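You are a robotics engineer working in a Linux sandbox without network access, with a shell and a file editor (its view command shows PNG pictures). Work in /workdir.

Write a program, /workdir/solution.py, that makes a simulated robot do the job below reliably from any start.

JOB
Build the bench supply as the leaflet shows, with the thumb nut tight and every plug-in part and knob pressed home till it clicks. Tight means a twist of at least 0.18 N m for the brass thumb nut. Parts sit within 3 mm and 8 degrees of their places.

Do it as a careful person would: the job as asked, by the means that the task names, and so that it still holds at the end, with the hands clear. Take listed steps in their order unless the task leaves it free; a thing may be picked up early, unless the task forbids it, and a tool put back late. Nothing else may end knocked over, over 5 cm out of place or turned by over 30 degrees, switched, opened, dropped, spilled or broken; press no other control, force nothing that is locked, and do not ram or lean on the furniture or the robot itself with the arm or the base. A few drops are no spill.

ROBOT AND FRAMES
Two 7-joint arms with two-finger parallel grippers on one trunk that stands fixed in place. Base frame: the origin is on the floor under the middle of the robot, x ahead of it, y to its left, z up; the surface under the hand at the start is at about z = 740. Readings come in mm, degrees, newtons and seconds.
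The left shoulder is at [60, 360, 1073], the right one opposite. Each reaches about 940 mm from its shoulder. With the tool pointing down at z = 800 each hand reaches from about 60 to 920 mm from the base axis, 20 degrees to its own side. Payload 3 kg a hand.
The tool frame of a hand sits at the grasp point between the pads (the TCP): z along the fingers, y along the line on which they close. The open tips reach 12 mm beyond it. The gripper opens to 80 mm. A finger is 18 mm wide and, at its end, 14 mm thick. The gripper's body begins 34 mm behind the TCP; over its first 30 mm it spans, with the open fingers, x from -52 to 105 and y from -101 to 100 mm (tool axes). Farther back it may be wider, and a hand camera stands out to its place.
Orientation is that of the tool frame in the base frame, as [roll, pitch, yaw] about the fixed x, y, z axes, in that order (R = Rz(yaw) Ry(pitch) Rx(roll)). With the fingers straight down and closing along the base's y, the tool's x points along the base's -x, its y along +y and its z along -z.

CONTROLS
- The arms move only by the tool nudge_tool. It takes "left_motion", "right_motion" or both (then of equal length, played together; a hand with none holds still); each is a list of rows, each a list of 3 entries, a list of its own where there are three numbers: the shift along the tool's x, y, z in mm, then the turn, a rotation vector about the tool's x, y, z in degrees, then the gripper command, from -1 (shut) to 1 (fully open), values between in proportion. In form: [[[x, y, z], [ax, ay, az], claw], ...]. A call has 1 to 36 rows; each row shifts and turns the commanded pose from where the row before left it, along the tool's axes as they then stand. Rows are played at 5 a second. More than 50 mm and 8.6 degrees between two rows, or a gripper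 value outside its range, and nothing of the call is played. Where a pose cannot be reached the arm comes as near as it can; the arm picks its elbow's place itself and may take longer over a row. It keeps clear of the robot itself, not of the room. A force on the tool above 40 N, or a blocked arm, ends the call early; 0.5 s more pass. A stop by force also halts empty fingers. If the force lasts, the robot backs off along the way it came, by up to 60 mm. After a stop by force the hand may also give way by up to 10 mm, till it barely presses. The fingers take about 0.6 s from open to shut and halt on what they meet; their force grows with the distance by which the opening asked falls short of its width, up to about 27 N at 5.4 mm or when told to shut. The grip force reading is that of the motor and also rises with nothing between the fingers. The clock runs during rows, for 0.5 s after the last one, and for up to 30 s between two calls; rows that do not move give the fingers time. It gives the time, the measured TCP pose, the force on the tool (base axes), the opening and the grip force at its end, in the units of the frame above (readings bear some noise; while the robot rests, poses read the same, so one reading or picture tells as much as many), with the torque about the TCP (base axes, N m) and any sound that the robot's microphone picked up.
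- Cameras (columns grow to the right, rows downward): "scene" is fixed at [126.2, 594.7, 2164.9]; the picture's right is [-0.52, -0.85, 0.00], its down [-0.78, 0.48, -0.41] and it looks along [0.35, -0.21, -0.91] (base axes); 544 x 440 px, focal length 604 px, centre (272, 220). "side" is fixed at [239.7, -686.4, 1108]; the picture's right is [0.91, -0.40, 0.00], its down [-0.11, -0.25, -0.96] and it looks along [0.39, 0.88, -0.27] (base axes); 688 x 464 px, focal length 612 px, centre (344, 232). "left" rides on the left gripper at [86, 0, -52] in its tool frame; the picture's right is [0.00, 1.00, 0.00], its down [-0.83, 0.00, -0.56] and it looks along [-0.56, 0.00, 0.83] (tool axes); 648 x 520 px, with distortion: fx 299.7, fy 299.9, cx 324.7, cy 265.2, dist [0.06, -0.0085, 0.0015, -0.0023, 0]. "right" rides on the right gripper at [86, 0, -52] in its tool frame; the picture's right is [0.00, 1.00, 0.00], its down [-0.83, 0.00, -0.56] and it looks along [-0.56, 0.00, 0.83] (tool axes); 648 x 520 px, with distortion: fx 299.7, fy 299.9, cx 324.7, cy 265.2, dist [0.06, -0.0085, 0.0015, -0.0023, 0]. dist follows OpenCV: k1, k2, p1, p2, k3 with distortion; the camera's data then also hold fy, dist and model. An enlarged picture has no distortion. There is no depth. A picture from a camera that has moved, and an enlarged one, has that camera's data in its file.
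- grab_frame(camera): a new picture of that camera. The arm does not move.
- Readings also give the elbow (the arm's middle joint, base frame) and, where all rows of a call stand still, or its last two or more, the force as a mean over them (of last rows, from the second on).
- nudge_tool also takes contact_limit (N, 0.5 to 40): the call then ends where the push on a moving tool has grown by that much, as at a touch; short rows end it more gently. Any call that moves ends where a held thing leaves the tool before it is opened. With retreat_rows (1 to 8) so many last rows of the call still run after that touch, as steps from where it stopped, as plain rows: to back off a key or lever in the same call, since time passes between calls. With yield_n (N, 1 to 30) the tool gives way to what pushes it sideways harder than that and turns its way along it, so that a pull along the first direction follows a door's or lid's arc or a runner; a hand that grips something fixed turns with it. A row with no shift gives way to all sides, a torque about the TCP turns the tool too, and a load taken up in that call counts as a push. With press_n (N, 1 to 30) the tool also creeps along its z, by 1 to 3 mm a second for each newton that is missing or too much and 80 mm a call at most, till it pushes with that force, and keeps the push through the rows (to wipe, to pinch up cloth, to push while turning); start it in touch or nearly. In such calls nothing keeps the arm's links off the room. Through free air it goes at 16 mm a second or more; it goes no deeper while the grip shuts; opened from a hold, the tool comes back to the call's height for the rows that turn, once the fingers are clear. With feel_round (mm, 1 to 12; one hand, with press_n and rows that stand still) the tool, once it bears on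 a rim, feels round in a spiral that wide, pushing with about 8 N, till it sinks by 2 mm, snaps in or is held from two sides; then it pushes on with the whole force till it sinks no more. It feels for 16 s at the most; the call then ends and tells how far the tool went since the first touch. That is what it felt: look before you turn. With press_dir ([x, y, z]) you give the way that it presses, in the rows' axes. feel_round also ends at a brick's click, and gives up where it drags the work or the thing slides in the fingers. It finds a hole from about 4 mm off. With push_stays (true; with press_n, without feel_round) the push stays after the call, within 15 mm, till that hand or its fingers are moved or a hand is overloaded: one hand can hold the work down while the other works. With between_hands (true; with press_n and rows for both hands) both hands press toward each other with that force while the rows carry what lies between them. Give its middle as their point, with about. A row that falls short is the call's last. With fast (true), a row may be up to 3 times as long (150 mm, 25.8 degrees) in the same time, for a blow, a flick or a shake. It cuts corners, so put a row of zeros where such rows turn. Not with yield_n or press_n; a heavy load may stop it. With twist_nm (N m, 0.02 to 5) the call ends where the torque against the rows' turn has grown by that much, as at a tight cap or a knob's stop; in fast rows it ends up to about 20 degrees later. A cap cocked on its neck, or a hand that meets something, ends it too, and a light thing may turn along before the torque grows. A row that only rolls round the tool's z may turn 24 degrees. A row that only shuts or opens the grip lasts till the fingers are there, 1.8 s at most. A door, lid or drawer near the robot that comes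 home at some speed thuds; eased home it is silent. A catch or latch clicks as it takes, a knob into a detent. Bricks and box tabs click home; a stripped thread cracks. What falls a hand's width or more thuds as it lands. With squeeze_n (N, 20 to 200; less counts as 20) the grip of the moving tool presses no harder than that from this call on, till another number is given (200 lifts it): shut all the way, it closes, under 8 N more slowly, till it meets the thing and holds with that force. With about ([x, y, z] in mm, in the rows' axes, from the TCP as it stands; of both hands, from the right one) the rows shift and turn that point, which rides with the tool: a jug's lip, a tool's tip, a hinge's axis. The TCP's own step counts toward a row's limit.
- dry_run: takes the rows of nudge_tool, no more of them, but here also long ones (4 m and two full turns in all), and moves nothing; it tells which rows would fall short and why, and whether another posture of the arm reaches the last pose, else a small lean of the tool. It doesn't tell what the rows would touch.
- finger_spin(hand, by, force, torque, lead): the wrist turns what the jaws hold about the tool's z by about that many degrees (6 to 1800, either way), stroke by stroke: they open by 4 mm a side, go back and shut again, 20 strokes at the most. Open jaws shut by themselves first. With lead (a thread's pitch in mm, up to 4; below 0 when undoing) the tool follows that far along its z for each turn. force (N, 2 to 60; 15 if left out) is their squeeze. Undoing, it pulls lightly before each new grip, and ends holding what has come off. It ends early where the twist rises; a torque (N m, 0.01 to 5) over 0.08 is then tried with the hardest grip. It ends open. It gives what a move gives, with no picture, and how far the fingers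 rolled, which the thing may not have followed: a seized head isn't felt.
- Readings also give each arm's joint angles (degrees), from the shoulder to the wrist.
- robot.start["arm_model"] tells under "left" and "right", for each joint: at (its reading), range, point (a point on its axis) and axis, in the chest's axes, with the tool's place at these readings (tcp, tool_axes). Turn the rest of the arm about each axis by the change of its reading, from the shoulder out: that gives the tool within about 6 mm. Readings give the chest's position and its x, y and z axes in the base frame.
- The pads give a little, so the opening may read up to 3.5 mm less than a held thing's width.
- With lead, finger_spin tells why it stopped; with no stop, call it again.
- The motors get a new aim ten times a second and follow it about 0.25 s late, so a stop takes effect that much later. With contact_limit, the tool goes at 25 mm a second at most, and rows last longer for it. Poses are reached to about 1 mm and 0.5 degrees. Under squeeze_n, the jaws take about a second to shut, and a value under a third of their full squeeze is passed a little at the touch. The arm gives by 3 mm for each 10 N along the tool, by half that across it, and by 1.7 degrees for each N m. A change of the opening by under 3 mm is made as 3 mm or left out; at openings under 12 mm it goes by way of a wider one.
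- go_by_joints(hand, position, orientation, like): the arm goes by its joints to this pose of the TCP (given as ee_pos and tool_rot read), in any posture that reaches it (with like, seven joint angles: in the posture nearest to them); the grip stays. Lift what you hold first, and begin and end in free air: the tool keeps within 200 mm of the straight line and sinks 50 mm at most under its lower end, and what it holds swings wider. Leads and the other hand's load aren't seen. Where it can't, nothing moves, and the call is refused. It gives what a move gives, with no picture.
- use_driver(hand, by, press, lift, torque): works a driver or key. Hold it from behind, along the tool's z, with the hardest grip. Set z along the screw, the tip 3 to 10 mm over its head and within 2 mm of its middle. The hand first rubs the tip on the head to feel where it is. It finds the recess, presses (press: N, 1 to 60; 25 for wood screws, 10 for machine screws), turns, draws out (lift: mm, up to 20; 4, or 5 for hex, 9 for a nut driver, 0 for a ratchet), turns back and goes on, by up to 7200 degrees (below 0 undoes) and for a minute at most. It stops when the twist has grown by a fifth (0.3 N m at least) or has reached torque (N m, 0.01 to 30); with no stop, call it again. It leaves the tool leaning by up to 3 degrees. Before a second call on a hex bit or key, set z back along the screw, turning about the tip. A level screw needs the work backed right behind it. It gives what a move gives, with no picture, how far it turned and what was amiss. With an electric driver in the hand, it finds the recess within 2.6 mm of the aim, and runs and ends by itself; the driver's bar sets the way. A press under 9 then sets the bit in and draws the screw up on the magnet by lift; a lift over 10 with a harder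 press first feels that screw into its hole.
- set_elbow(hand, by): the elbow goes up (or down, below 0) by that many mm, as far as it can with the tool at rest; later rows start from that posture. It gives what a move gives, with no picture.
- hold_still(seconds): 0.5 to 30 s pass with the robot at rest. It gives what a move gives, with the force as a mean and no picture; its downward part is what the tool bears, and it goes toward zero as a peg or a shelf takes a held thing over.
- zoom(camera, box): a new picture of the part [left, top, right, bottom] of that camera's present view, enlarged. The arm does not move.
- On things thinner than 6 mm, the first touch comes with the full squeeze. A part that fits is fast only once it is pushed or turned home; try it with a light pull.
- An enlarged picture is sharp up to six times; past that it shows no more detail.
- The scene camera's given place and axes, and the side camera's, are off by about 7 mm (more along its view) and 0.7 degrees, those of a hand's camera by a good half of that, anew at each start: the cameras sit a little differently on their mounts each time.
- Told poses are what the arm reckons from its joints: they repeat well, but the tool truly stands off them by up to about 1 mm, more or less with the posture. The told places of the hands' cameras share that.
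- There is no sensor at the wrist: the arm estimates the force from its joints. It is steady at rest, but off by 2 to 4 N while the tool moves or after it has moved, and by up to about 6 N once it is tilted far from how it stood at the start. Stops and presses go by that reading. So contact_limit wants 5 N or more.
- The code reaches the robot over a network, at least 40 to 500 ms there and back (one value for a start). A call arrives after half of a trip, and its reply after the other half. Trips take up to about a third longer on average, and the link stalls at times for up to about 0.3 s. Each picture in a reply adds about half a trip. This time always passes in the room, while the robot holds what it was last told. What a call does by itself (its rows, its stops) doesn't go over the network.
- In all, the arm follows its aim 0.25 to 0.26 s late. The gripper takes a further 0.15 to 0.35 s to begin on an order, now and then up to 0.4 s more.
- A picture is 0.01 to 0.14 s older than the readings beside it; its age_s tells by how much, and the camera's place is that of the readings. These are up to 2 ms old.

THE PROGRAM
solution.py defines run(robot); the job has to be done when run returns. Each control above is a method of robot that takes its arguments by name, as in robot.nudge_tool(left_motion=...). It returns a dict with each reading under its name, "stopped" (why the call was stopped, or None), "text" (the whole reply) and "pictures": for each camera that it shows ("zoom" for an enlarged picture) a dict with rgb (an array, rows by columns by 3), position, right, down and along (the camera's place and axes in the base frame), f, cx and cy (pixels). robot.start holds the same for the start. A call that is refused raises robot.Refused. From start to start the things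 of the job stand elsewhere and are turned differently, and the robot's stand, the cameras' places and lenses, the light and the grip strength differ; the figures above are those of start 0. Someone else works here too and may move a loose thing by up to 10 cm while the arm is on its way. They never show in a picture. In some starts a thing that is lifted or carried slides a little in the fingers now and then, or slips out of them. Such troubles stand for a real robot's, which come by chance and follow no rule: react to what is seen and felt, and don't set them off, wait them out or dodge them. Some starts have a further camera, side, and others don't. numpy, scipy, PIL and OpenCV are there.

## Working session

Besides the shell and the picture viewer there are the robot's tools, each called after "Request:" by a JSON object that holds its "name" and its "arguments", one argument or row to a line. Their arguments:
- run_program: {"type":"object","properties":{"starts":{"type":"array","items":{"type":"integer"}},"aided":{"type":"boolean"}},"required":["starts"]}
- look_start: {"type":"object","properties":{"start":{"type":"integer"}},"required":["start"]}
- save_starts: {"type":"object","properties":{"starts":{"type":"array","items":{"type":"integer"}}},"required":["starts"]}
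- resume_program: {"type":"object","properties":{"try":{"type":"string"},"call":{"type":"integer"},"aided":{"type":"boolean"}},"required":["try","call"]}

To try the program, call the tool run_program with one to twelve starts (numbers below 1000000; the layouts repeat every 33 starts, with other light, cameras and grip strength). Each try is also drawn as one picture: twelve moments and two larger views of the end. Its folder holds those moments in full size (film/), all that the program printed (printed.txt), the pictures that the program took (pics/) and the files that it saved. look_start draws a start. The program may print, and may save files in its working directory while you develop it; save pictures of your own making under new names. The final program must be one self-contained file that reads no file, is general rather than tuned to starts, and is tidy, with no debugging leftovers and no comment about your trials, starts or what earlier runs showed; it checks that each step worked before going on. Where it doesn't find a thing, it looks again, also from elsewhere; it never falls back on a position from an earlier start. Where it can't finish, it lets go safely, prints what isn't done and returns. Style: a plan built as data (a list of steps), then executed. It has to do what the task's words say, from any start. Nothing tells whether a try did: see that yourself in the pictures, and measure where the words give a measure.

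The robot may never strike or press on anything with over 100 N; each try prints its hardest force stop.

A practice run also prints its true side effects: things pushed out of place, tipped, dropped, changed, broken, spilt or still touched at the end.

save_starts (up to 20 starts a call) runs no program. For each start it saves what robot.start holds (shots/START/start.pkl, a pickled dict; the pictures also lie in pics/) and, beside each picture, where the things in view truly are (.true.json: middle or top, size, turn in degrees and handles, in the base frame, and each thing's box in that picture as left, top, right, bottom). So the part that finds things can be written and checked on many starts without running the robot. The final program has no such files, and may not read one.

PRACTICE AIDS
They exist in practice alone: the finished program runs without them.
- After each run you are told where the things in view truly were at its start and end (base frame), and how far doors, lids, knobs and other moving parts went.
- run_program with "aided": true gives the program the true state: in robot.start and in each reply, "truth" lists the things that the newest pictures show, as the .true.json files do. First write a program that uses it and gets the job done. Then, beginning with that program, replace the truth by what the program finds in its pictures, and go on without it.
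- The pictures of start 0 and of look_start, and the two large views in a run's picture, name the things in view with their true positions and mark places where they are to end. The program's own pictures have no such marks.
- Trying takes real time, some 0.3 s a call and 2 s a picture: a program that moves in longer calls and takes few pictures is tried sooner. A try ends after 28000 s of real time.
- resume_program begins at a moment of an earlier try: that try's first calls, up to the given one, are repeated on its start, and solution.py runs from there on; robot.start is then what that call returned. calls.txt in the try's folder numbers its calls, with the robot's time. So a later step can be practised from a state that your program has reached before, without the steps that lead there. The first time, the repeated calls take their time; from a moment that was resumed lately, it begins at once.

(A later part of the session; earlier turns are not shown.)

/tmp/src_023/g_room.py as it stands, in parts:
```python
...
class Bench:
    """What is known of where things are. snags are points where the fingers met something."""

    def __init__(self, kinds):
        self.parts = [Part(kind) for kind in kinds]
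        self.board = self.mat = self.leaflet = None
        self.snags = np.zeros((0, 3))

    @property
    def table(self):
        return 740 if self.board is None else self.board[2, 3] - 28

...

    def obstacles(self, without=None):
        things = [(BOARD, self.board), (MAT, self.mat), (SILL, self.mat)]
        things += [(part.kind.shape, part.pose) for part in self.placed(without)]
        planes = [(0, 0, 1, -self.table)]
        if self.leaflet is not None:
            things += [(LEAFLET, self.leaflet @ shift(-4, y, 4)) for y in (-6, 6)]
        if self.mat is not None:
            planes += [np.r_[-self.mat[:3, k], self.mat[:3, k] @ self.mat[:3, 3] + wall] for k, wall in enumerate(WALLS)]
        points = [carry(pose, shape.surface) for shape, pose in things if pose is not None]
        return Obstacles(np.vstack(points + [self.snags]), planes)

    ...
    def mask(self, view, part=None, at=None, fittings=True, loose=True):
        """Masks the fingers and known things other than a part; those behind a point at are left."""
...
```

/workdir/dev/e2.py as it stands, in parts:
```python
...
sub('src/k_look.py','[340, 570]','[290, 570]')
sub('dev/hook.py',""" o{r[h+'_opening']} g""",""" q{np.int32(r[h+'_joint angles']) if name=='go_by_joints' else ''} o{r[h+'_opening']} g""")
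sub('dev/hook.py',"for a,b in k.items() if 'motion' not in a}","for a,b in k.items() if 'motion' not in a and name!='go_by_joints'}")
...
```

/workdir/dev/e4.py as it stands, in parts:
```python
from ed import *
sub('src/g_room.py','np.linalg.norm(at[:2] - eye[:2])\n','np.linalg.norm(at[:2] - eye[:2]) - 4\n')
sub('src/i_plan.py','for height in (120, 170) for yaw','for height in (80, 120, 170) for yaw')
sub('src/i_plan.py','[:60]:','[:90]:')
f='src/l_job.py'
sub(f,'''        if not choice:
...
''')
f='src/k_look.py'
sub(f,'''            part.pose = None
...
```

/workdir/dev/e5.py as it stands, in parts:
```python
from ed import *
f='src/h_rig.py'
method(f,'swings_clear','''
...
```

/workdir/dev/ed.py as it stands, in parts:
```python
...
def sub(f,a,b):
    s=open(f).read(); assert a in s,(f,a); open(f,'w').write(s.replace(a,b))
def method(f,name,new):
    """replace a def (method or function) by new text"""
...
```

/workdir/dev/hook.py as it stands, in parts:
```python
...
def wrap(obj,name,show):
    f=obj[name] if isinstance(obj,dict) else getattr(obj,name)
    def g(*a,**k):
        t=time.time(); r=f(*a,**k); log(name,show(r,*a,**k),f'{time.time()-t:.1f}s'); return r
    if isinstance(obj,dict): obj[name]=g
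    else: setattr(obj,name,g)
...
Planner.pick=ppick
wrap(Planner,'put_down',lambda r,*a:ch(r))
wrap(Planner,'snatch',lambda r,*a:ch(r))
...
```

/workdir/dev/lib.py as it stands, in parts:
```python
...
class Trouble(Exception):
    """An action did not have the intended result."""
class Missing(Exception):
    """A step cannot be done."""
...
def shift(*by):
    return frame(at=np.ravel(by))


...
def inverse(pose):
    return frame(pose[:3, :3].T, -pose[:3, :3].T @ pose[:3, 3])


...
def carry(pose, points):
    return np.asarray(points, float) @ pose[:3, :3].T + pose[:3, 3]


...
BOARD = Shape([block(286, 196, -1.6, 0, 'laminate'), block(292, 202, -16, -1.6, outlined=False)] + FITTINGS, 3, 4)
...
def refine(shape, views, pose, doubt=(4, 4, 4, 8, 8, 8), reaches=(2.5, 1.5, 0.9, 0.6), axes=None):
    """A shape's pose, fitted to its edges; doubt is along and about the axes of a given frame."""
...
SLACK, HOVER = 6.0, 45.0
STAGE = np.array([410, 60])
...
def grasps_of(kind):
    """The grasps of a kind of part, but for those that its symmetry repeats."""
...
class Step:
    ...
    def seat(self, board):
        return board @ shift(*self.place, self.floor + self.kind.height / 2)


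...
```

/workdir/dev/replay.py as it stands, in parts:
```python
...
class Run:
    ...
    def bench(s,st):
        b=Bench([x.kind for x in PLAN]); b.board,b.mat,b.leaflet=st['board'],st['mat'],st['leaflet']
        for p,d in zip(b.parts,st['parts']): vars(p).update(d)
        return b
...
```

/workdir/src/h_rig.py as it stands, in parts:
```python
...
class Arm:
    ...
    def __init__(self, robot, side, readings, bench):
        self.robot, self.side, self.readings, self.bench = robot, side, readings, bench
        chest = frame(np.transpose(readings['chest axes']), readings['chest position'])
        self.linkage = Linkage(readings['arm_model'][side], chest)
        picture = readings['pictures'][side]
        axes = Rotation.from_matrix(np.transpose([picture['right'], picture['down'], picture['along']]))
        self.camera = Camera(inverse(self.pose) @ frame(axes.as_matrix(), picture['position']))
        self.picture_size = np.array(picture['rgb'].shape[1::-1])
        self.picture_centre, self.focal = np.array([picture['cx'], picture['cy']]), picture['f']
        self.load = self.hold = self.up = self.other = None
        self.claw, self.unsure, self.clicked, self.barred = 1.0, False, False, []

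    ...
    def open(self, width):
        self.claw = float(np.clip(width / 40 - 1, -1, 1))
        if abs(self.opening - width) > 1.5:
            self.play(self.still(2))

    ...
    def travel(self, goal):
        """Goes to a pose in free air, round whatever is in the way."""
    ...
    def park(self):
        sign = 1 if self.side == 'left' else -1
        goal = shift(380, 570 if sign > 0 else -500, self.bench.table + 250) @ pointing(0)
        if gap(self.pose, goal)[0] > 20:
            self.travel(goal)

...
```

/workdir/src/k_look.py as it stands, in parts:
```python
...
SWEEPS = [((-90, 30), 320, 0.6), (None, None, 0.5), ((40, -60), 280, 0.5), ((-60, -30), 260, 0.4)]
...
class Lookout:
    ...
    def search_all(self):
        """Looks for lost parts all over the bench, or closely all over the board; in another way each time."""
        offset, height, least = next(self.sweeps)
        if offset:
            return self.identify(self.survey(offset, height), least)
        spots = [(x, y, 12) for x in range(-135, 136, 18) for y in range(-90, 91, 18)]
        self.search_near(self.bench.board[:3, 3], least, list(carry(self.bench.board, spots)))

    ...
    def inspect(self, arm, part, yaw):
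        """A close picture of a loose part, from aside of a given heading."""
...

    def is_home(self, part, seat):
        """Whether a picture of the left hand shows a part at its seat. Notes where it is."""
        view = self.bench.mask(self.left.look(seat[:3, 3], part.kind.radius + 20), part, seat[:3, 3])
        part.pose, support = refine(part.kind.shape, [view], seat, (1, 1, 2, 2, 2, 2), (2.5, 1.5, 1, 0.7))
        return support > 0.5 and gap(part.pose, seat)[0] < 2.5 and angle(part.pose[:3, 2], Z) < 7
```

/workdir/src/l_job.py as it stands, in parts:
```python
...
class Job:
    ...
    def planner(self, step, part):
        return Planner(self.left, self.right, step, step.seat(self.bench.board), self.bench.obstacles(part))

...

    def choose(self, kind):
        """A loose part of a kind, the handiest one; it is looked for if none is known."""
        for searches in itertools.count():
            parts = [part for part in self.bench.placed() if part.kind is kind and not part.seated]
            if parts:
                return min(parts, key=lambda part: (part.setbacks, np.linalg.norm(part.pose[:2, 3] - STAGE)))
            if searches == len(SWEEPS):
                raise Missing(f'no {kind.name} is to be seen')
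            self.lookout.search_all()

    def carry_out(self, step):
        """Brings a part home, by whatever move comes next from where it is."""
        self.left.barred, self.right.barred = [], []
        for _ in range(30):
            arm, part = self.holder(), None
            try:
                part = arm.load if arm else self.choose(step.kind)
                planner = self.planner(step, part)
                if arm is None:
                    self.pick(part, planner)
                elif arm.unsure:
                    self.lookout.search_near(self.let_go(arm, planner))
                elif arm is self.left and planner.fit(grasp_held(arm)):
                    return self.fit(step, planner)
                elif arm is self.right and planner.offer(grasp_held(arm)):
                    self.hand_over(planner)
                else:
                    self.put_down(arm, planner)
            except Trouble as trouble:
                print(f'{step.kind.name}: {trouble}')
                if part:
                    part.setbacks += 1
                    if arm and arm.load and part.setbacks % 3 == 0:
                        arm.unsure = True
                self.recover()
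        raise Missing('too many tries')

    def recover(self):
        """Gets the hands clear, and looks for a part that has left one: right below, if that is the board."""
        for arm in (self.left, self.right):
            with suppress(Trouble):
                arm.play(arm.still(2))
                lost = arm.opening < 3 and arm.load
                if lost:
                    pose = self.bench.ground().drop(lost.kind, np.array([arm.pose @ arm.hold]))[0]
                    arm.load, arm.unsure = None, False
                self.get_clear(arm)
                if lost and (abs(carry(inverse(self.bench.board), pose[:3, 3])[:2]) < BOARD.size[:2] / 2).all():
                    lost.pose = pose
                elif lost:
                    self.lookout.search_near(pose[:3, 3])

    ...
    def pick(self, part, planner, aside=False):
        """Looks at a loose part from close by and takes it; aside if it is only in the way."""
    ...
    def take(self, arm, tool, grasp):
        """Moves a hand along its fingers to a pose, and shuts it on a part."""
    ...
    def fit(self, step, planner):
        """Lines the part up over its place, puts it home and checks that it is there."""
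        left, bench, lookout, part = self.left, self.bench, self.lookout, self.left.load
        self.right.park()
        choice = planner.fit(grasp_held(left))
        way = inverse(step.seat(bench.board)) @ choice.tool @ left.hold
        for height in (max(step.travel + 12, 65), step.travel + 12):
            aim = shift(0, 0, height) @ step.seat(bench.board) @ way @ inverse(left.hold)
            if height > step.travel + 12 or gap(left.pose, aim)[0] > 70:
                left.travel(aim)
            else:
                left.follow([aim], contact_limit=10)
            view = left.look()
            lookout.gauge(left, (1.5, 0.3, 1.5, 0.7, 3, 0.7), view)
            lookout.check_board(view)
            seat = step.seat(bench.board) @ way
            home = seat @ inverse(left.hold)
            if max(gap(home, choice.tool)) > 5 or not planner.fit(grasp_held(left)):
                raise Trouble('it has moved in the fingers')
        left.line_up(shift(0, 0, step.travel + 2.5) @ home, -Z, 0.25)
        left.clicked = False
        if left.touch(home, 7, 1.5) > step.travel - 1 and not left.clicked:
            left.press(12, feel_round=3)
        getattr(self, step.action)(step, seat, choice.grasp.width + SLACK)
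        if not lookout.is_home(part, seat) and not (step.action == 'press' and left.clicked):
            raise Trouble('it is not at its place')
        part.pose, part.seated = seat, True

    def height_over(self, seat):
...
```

```bash
cd /workdir && cat > /tmp/e.py <<'EOF'
import sys; sys.path.insert(0,'dev')
from ed import *
f='src/g_room.py'
sub(f,'''    """What is known of where things are. snags are points where the fingers met something."""''','''    """What is known of where things are.

    snags are points where the fingers met something; clicked tells that a part was heard to go home."""''')
sub(f,"        self.snags = np.zeros((0, 3))\n","        self.snags, self.clicked = np.zeros((0, 3)), False\n")
sub(f,'''    def obstacles(self, without=None):
''','''    def is_over_board(self, pose):
        return (abs(carry(inverse(self.board), pose[:3, 3])[:2]) < BOARD.size[:2] / 2).all()

    def obstacles(self, without=None):
''')
f='src/h_rig.py'
sub(f,"self.claw, self.unsure, self.clicked, self.barred = 1.0, False, False, []","self.claw, self.unsure, self.barred = 1.0, False, []")
sub(f,"self.clicked","self.bench.clicked")
f='src/k_look.py'
sub(f,'''    def is_home(self, part, seat):''','''    def height_in(self, part, seat, travel):
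        """How high over its seat a close picture shows a part standing; None if it is not there."""
        self.right.park()
        views = [self.bench.mask(view, part, seat[:3, 3]) for view in self.inspect(self.left, part, 0)]
        fits = [refine(part.kind.shape, views, shift(0, 0, height) @ seat, (0.7, 0.7, 2, 2, 2, 2), (2.5, 1.5, 1, 0.7))
                for height in np.arange(0, travel + 1, 4) if views]
        pose, support = max(fits, key=lambda fit: fit[1], default=(seat, 0))
        return max(0, pose[2, 3] - seat[2, 3]) if support > 0.62 else None

    def is_home(self, part, seat):''')
f='src/l_job.py'
sub(f,"left.clicked = False\n        if left.touch","if left.touch")
sub(f,"left.clicked","self.bench.clicked")
sub(f,"self.left.barred, self.right.barred = [], []","self.left.barred, self.right.barred, self.bench.clicked = [], [], False")
method(f,'choose','''
    def choose(self, kind):
        """The handiest loose part of a kind, or one that lies on the board; any that are lost are looked for."""
        parts = [part for part in self.bench.parts if part.kind is kind and not part.seated]
        for _ in SWEEPS:
            if any(part.pose is None for part in parts):
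                self.lookout.search_all()
        parts = [part for part in parts if part.pose is not None]
        if not parts:
            raise Missing(f'no {kind.name} is to be seen')
        return min(parts, key=lambda part: (not self.bench.is_over_board(part.pose), part.setbacks,
                                            np.linalg.norm(part.pose[:2, 3] - STAGE)))
''')
sub(f,'''                if arm is None:
                    self.pick(part, planner)
''','''                if arm is None and self.retake(step, part, planner):
                    return
                elif arm is None:
                    self.pick(part, planner)
''')
sub(f,"if lost and (abs(carry(inverse(self.bench.board), pose[:3, 3])[:2]) < BOARD.size[:2] / 2).all():","if lost and self.bench.is_over_board(pose):")
sub(f,'''        getattr(self, step.action)(step, seat, choice.grasp.width + SLACK)
        if not lookout.is_home(part, seat) and not (step.action == 'press' and self.bench.clicked):
            raise Trouble('it is not at its place')
        part.pose, part.seated = seat, True
''','''        self.put_home(step, seat, choice.grasp)

    def retake(self, step, part, planner):
        """If a part stands in its place but is not yet fast, takes hold of it there and puts it home."""
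        if np.linalg.norm((part.pose - planner.seat)[:2, 3]) > 12 or part.setbacks % 4 == 0:
            return False
        left, height = self.left, self.lookout.height_in(part, planner.seat, step.travel)
        choice = next(filter(None, (planner.fit(grasp) for grasp in grasps_of(step.kind) if grasp.possible)), None)
        if height is None or choice is None:
            return False
        tool = shift(0, 0, height) @ choice.tool
        left.open(choice.grasp.width + SLACK)
        left.travel(tool @ shift(0, 0, -HOVER))
        self.take(left, tool, choice.grasp)
        left.load, left.hold, left.up, part.pose = part, inverse(choice.grasp.pose), left.pose[2, :3], None
        self.put_home(step, choice.tool @ left.hold, choice.grasp)
        return True

    def put_home(self, step, seat, grasp):
        """Does a step's action with the part that has entered its place, and checks the result."""
        part = self.left.load
        getattr(self, step.action)(step, seat, grasp.width + SLACK)
        if not self.lookout.is_home(part, seat) and not (step.action == 'press' and self.bench.clicked):
            raise Trouble('it is not at its place')
        part.pose, part.seated = seat, True
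''')
sub(f,"left, bench, lookout, part = self.left, self.bench, self.lookout, self.left.load","left, bench, lookout = self.left, self.bench, self.lookout")
sub(f,"> step.travel - 1 and not self.bench.clicked","> step.travel - 1 and not bench.clicked")
f='dev/hook.py'
sub(f,"wrap(Planner,'put_down',","wrap(Lookout,'height_in',lambda r,*a:r)\nwrap(Planner,'put_down',")
EOF
python3 /tmp/e.py; python3 build.py; grep -n "part.pose = \|part.pose, \|\.pose = None" src/l_job.py src/k_look.py; sed -n '/def lay/,/def screw/p' src/l_job.py
```

```text
src/l_job.py:108:            return not aside and planner.pick(part.pose, ground) or planner.snatch(part.kind, part.pose, ground)
src/l_job.py:129:        arm.load, arm.hold, arm.up, part.pose = part, inverse(arm.pose) @ part.pose, arm.pose[2, :3], None
src/l_job.py:141:        choice = (part.setbacks % 2 or not others) and planner.drag(part.kind, part.pose, bench.ground())
src/l_job.py:158:            part.pose = shift(choice.by) @ part.pose
src/l_job.py:216:        part.pose = arm.pose @ arm.hold
src/l_job.py:264:        left.load, left.hold, left.up, part.pose = part, inverse(choice.grasp.pose), left.pose[2, :3], None
src/l_job.py:274:        part.pose, part.seated = seat, True
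src/l_job.py:296:        part.pose = seat
src/l_job.py:317:        left.load, part.pose = None, seat
src/k_look.py:134:        pose, part.pose = part.pose, None
src/k_look.py:157:        part.pose = settled(part.kind, views, sighting.pose, ground)
src/k_look.py:221:        part.pose, support = refine(part.kind.shape, [view], seat, (1, 1, 2, 2, 2, 2), (2.5, 1.5, 1, 0.7))
src/k_look.py:222:        return support > 0.5 and gap(part.pose, seat)[0] < 2.5 and angle(part.pose[:3, 2], Z) < 7
    def lay(self, step, seat, opening):
        if self.height_over(seat) > 1.5:
            self.left.press(8)
        if self.height_over(seat) > 3:
            self.withdraw(step)
        self.left.rise(2)
        self.left.release(opening)

    def press(self, step, seat, opening):
        """Presses the part in with the grip, and then with the fingertips, till it clicks."""
        left, part = self.left, self.left.load
        left.push(seat @ inverse(left.hold), 29, feels=2)
        if not self.bench.clicked:
            self.lookout.gauge(left, (1.5, 0.3, 3, 0.7, 4, 0.7))
            if self.height_over(seat) > max(3.5, step.travel - 3):
                self.withdraw(step)
        part.pose = seat
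        left.release(opening)
        top = on_fingertips(left.pose, carry(seat, Z * step.kind.height / 2))
        for force in (28, 34):
            if not self.bench.clicked:
                left.shut()
                left.follow([shift(0, 0, step.travel + 8) @ top])
                left.touch(top, 7, 1.5)
                left.push(top, force)
                left.rise(HOVER)
        if not self.bench.clicked:
            raise Trouble('it does not click')

    def screw(self, step, seat, opening):
```

```bash
cd /workdir && ls && wc -l src/*
```

```text
build.py
dev
mk.py
pics
runs
shots
solution.py
src
start0
   101 src/a_head.py
   153 src/b_shape.py
   160 src/c_things.py
    69 src/d_arm.py
   249 src/e_view.py
   265 src/f_find.py
   135 src/g_room.py
   264 src/h_rig.py
   332 src/i_plan.py
    45 src/j_steps.py
   222 src/k_look.py
   349 src/l_job.py
  2344 total
```

```bash
cd /workdir && cat src/a_head.py src/h_rig.py
```

```text
"""Builds the bench supply that the leaflet shows.

The hand cameras are calibrated on the board, and parts are found by matching solid models to
pictures. Parts that lie on their side are righted by passing them from the right hand to the
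left, which fits everything. The job is the list PLAN; each step is checked before the next.
Units: mm, degrees, newtons. A pose is a 4 x 4 matrix.
"""
import itertools
from contextlib import suppress
from dataclasses import dataclass
from functools import cache, cached_property

import cv2
import numpy as np
from scipy.optimize import least_squares
from scipy.spatial import ConvexHull, KDTree
from scipy.spatial.transform import Rotation


class Trouble(Exception):
    """An action did not have the intended result."""


class Missing(Exception):
    """A step cannot be done."""


# ---------------------------------------------------------------- poses

X, Y, Z = np.eye(3)


def unit(v):
    v = np.asarray(v, float)
    return v / (np.linalg.norm(v, axis=-1, keepdims=True) + 1e-12)


def frame(rotation=None, at=(0, 0, 0)):
    pose = np.eye(4)
    if rotation is not None:
        pose[:3, :3] = rotation
    pose[:3, 3] = at
    return pose


def shift(*by):
    return frame(at=np.ravel(by))


def turn(axis, degrees):
    return frame(cv2.Rodrigues(np.radians(degrees) * np.asarray(axis, float))[0])


def nudged(step):
    """The pose given by three shifts and a rotation vector."""
    return shift(step[:3]) @ turn(step[3:], 1)


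def inverse(pose):
    return frame(pose[:3, :3].T, -pose[:3, :3].T @ pose[:3, 3])


def step_of(pose):
    """The three shifts and the rotation vector of a pose."""
    return np.r_[pose[:3, 3], Rotation.from_matrix(pose[:3, :3]).as_rotvec(degrees=True)]


def gap(a, b):
    """Distance and angle between two poses."""
    step = step_of(inverse(a) @ b)
    return np.linalg.norm(step[:3]), np.linalg.norm(step[3:])


def carry(pose, points):
    return np.asarray(points, float) @ pose[:3, :3].T + pose[:3, 3]


def angle(a, b):
    return np.degrees(np.arccos(np.clip(unit(a) @ unit(b), -1, 1)))


def swing(a, b):
    """The least turn that takes direction a to direction b."""
    axis = np.cross(unit(a), unit(b))
    if np.linalg.norm(axis) < 1e-6:
        axis = np.cross(a, np.roll(a, 1) * [1, -1, 2])
    return turn(unit(axis), angle(a, b))


def heading(pose):
    return np.degrees(np.arctan2(pose[1, 0], pose[0, 0]))


DOWN = turn(Y, 180)


def pointing(yaw, lean=0):
    """The tool pointing down, turned by yaw; a positive lean raises its camera."""
    return turn(Z, yaw) @ turn(Y, lean) @ DOWN




# ---------------------------------------------------------------- moving

def rows_through(start, path, claw, stride=(48, 8.3)):
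    """Rows of nudge_tool that lead from a pose through others."""
    rows = []
    for goal in path:
        whole, last = step_of(inverse(start) @ goal), start
        count = int(np.ceil(max(*np.divide(gap(start, goal), stride), 1)))
        for k in range(1, count + 1):
            pose = start @ nudged(whole * k / count)
            step, last = step_of(inverse(last) @ pose), pose
            rows.append([step[:3].tolist(), step[3:].tolist(), claw])
        start = goal
    return rows


@dataclass
class Stop:
    """A pose in free air, at a length from an end of a way, with the arm's posture and the room there."""
    length: float
    pose: np.ndarray
    joints: np.ndarray
    room: float


class Arm:
    """One arm with its hand and camera.

    load is the part it holds, at pose hold in the tool's frame; up is the way up for setting it down.
    barred are poses to which no way was found."""

    def __init__(self, robot, side, readings, bench):
        self.robot, self.side, self.readings, self.bench = robot, side, readings, bench
        chest = frame(np.transpose(readings['chest axes']), readings['chest position'])
        self.linkage = Linkage(readings['arm_model'][side], chest)
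        picture = readings['pictures'][side]
        axes = Rotation.from_matrix(np.transpose([picture['right'], picture['down'], picture['along']]))
        self.camera = Camera(inverse(self.pose) @ frame(axes.as_matrix(), picture['position']))
        self.picture_size = np.array(picture['rgb'].shape[1::-1])
        self.picture_centre, self.focal = np.array([picture['cx'], picture['cy']]), picture['f']
        self.load = self.hold = self.up = self.other = None
        self.claw, self.unsure, self.barred = 1.0, False, []

    def reading(self, name):
        return np.array(self.readings[f'{self.side}_{name}'], float)

    @property
    def pose(self):
        return frame(Rotation.from_euler('xyz', self.reading('tool_rot'), degrees=True).as_matrix(),
                     self.reading('ee_pos'))

    @property
    def opening(self):
        return float(self.reading('opening'))

    def boxes(self):
        load = carry(self.hold, self.load.kind.shape.corners) if self.load else None
        return hand_boxes(0, self.opening, load)

    def call(self, control, **arguments):
        try:
            reply = getattr(self.robot, control)(**arguments)
        except self.robot.Refused as refusal:
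            raise Trouble(f'{control} was refused: {refusal}') from refusal
        self.readings.update({name: value for name, value in reply.items() if name != 'pictures'})
        self.bench.clicked |= any(sound in reply['text'] for sound in ('snap', 'click'))
        return reply

    def still(self, count):
        return [[[0, 0, 0], [0, 0, 0], self.claw]] * count

    def play(self, rows, **options):
        """Plays rows till they end or are stopped; gives the last reply."""
        for first in range(0, len(rows), 36):
            reply = self.call('nudge_tool', **{self.side + '_motion': rows[first:first + 36]}, **options)
            if reply['stopped']:
                break
        return reply

    def check(self, reply):
        if reply['stopped']:
            raise Trouble(f'the {self.side} hand was stopped: {reply["stopped"]}')

    def follow(self, path, **options):
        self.check(self.play(rows_through(self.pose, path, self.claw) + self.still(1), **options))

    def line_up(self, goal, way, within):
        """Goes straight to a pose, and corrects what is left over across a direction."""
        for attempt in range(6):
            miss = np.linalg.norm(np.cross(self.pose[:3, 3] - goal[:3, 3], way))
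            distance, turned = gap(self.pose, goal)
            if miss < within + 0.04 * attempt and distance < 4 and turned < 0.6:
                return
            self.follow([shift(-1.5 * way * (attempt % 2)) @ goal])
        if miss > 2 or distance > 5:
            raise Trouble(f'the {self.side} hand falls short of its aim')

    def touch(self, goal, force=8, stride=5):
        """Goes toward a pose till it meets something; gives how far it stopped short."""
        self.play(rows_through(self.pose, [goal], self.claw, (stride, 2)) + self.still(1), contact_limit=force)
        return gap(self.pose, goal)[0]

    def press(self, force, path=(), **options):
        """Bears straight down with a force, along a path or for a moment."""
        self.play(rows_through(self.pose, path, self.claw, (5, 2)) + self.still(5),
                  press_n=force, press_dir=(self.pose[:3, :3].T @ -Z).tolist(), **options)

    def push(self, home, most, feels=0):
        """Pushes down toward a pose in small steps, till something clicks or the push gets too hard.

        The steps slant inward, as the arm gives outward. On a rim, it feels round for the way in."""
        rest, aim = self.reading('wrist_force')[2], self.pose[:3, 3]
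        inward, force = unit((self.linkage.points[0] - aim) * [1, 1, 0]), 0
        for _ in range(24):
            if self.bench.clicked or force > most or self.pose[2, 3] < home[2, 3] - 3:
                break
            before, by = self.pose[2, 3], 2.4 * (0.3 * inward * (force > 3) - Z)
            if self.play(rows_through(self.pose, [shift(by) @ self.pose], self.claw) + self.still(2))['stopped']:
                return
            aim, force = aim + by, self.reading('wrist_force')[2] - rest
            if feels and force > 9 and before - 0.3 < self.pose[2, 3] > home[2, 3] + 2.2:
                self.press(12, feel_round=2.5)
                aim, force, feels = self.pose[:3, 3], 0, feels - 1
        self.follow([shift(self.pose[:3, 3] - aim) @ self.pose])

    def unwind(self):
        """Rolls the hand about its fingers till the wrist can turn a good way to both sides."""
        linkage = self.linkage
        by = (linkage.high[6] - 130 - self.reading('joint angles')[6]) * (linkage.axes[6] @ linkage.tool[:3, 2])
        self.follow([self.pose @ turn(Z, by * share) for share in (0.25, 0.5, 0.75, 1)])

    def rise(self, by):
        self.follow([shift(0, 0, by) @ self.pose])

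    def back_off(self, goal=None):
        """Moves gently away, back along the fingers or to a pose; if they are caught, it opens them wider."""
        goal = self.pose @ shift(0, 0, -HOVER) if goal is None else goal
        for more in (10, 25, 0):
            if self.touch(goal, 15, 16) < 8:
                return
            self.load = None
            self.open(self.opening + more)
        raise Missing(f'the {self.side} hand is caught')

    def open(self, width):
        self.claw = float(np.clip(width / 40 - 1, -1, 1))
        if abs(self.opening - width) > 1.5:
            self.play(self.still(2))

    def shut(self):
        self.claw = -1.0
        self.play(self.still(3))

    def release(self, width):
        """Opens the jaws and draws the hand back."""
        self.load, self.unsure = None, False
        self.open(width)
        self.back_off()

    def route(self, goal):
        """A clear way to a pose: the two stops between which the joints swing.

        The hand goes straight from where it is to the first stop, and from the second to the goal."""
        linkage, obstacles, boxes, others = self.linkage, self.bench.obstacles(), self.boxes(), self.other.boxes()
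        ends = [(self.pose, self.reading('joint angles')), (goal, linkage.solve(goal))]
        strays = Obstacles([], [(0, 0, 1, -self.bench.table - 55)])

        def room(pose):
            return min(obstacles.room(pose, boxes, 15), room_between(self.other.pose, others, pose[None], boxes)[0])

        @cache
        def stop(end, way, length):
            pose, joints = ends[end]
            if length:
                before = stop(end, way, length - 15)
                inward = unit(np.r_[linkage.points[0, :2] * [1, 0.5] + [300, 0] - pose[:2, 3], 0])
                pose = shift(length * unit((Z, -pose[:3, 2], Z + inward, Z + 3 * inward)[way])) @ pose
                joints = before and linkage.descend(pose, before.joints, ease=0)
            found = None if joints is None else Stop(length, pose, joints, room(pose))
            return found if found and (not length or found.room > min(stop(end, 0, 0).room - 1, 10)) else None

        def swings_clear(first, last):
            count = int(max(abs(last.joints - first.joints).max() / 5, gap(first.pose, last.pose)[0] / 20)) + 1
            for k in sorted(range(1, count), key=lambda k: k % 4):
                pose = linkage.forward(first.joints + (last.joints - first.joints) * k / count)[0]
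                if room(pose) < min(7 + 2 * min(k, count - k), 15) or (
                        min(gap(pose, end)[0] for end, _ in ends) > 60 and strays.room(pose, boxes) < 0):
                    return False
            return True

        exits = [(0, 0)] + list(itertools.product(range(4), (30, 60, 105, 180)))
        for pair in sorted(itertools.product(exits, exits), key=lambda pair: sum(n + 25 * way for way, n in pair)):
            stops = [stop(end, *way_out) for end, way_out in enumerate(pair)]
            if all(each and each.room > 8 for each in stops) and swings_clear(*stops):
                return stops
        self.barred.append(goal)
        raise Trouble(f'no clear way for the {self.side} hand')

    def swing_to(self, stop):
        """Turns all joints evenly to a stop, in legs so short that the robot takes no other way."""
        start = self.reading('joint angles')
        count = int(abs(stop.joints - start)[:6].max() / 60) + 1
        for before, joints in itertools.pairwise(np.linspace(start, stop.joints, count + 1)):
            pose = stop.pose if np.allclose(joints, stop.joints) else self.linkage.forward(joints)[0]
            angles = Rotation.from_matrix(pose[:3, :3]).as_euler('xyz', degrees=True)
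            try:
                reply = self.call('go_by_joints', hand=self.side, position=pose[:3, 3].tolist(),
                                  orientation=angles.tolist(), like=joints.tolist())
            except Trouble:
                self.follow([self.linkage.forward(between)[0] for between in np.linspace(before, joints, 12)[1:]])
            else:
                self.check(reply)

    def travel(self, goal):
        """Goes to a pose in free air, round whatever is in the way."""
        for _ in range(5):
            if max(gap(self.pose, goal)) < 4:
                return
            first, last = self.route(goal)
            if first.length:
                self.follow([first.pose])
            else:
                self.swing_to(last)
                if last.length:
                    self.follow([goal])
        raise Trouble(f'the {self.side} hand does not get to its aim')

    def park(self):
        sign = 1 if self.side == 'left' else -1
        goal = shift(380, 570 if sign > 0 else -500, self.bench.table + 250) @ pointing(0)
        if gap(self.pose, goal)[0] > 20:
            self.travel(goal)

    def look(self, point=None, radius=None):
        """A picture: the whole view, or enlarged to a radius round a point."""
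        half, centre = self.picture_size / 2, self.picture_size / 2
        if point is not None:
            ahead = carry(inverse(self.pose @ self.camera.mount), point)
            half = half * min(1, radius * self.focal / ahead[2] / half[1])
            centre = np.clip(self.picture_centre + self.focal * ahead[:2] / ahead[2], half, self.picture_size - half)
        reply = self.robot.zoom(camera=self.side, box=np.r_[centre - half, centre + half].round().astype(int).tolist())
        return self.bench.mask(View(reply['pictures']['zoom'], self.camera, self.pose, self.opening), loose=False)

    def vantage(self, point, distance, slant, yaws):
        """A free tool pose from which the camera has a point in the middle of its view.

        slant is the wished angle of that view from the vertical, yaws are the wished headings."""
        obstacles, boxes = self.bench.obstacles(), self.boxes()
        square = angle(self.camera.mount[:3, 2], Z)
        for more in (0, 10, 20, 30):
            for yaw in yaws:
                pose = pointing(yaw, square - slant - more)
                pose[:3, 3] = point - carry(pose @ self.camera.mount, distance * Z)
                if obstacles.room(pose, boxes, 25) >= 25:
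                    joints = self.linkage.solve(pose)
                    if joints is not None and self.linkage.strain(joints) < 1:
                        return pose
        return None

    def bearing(self, point):
        x, y, _ = point - self.linkage.points[0]
        return np.degrees(np.arctan2(y, x))
```

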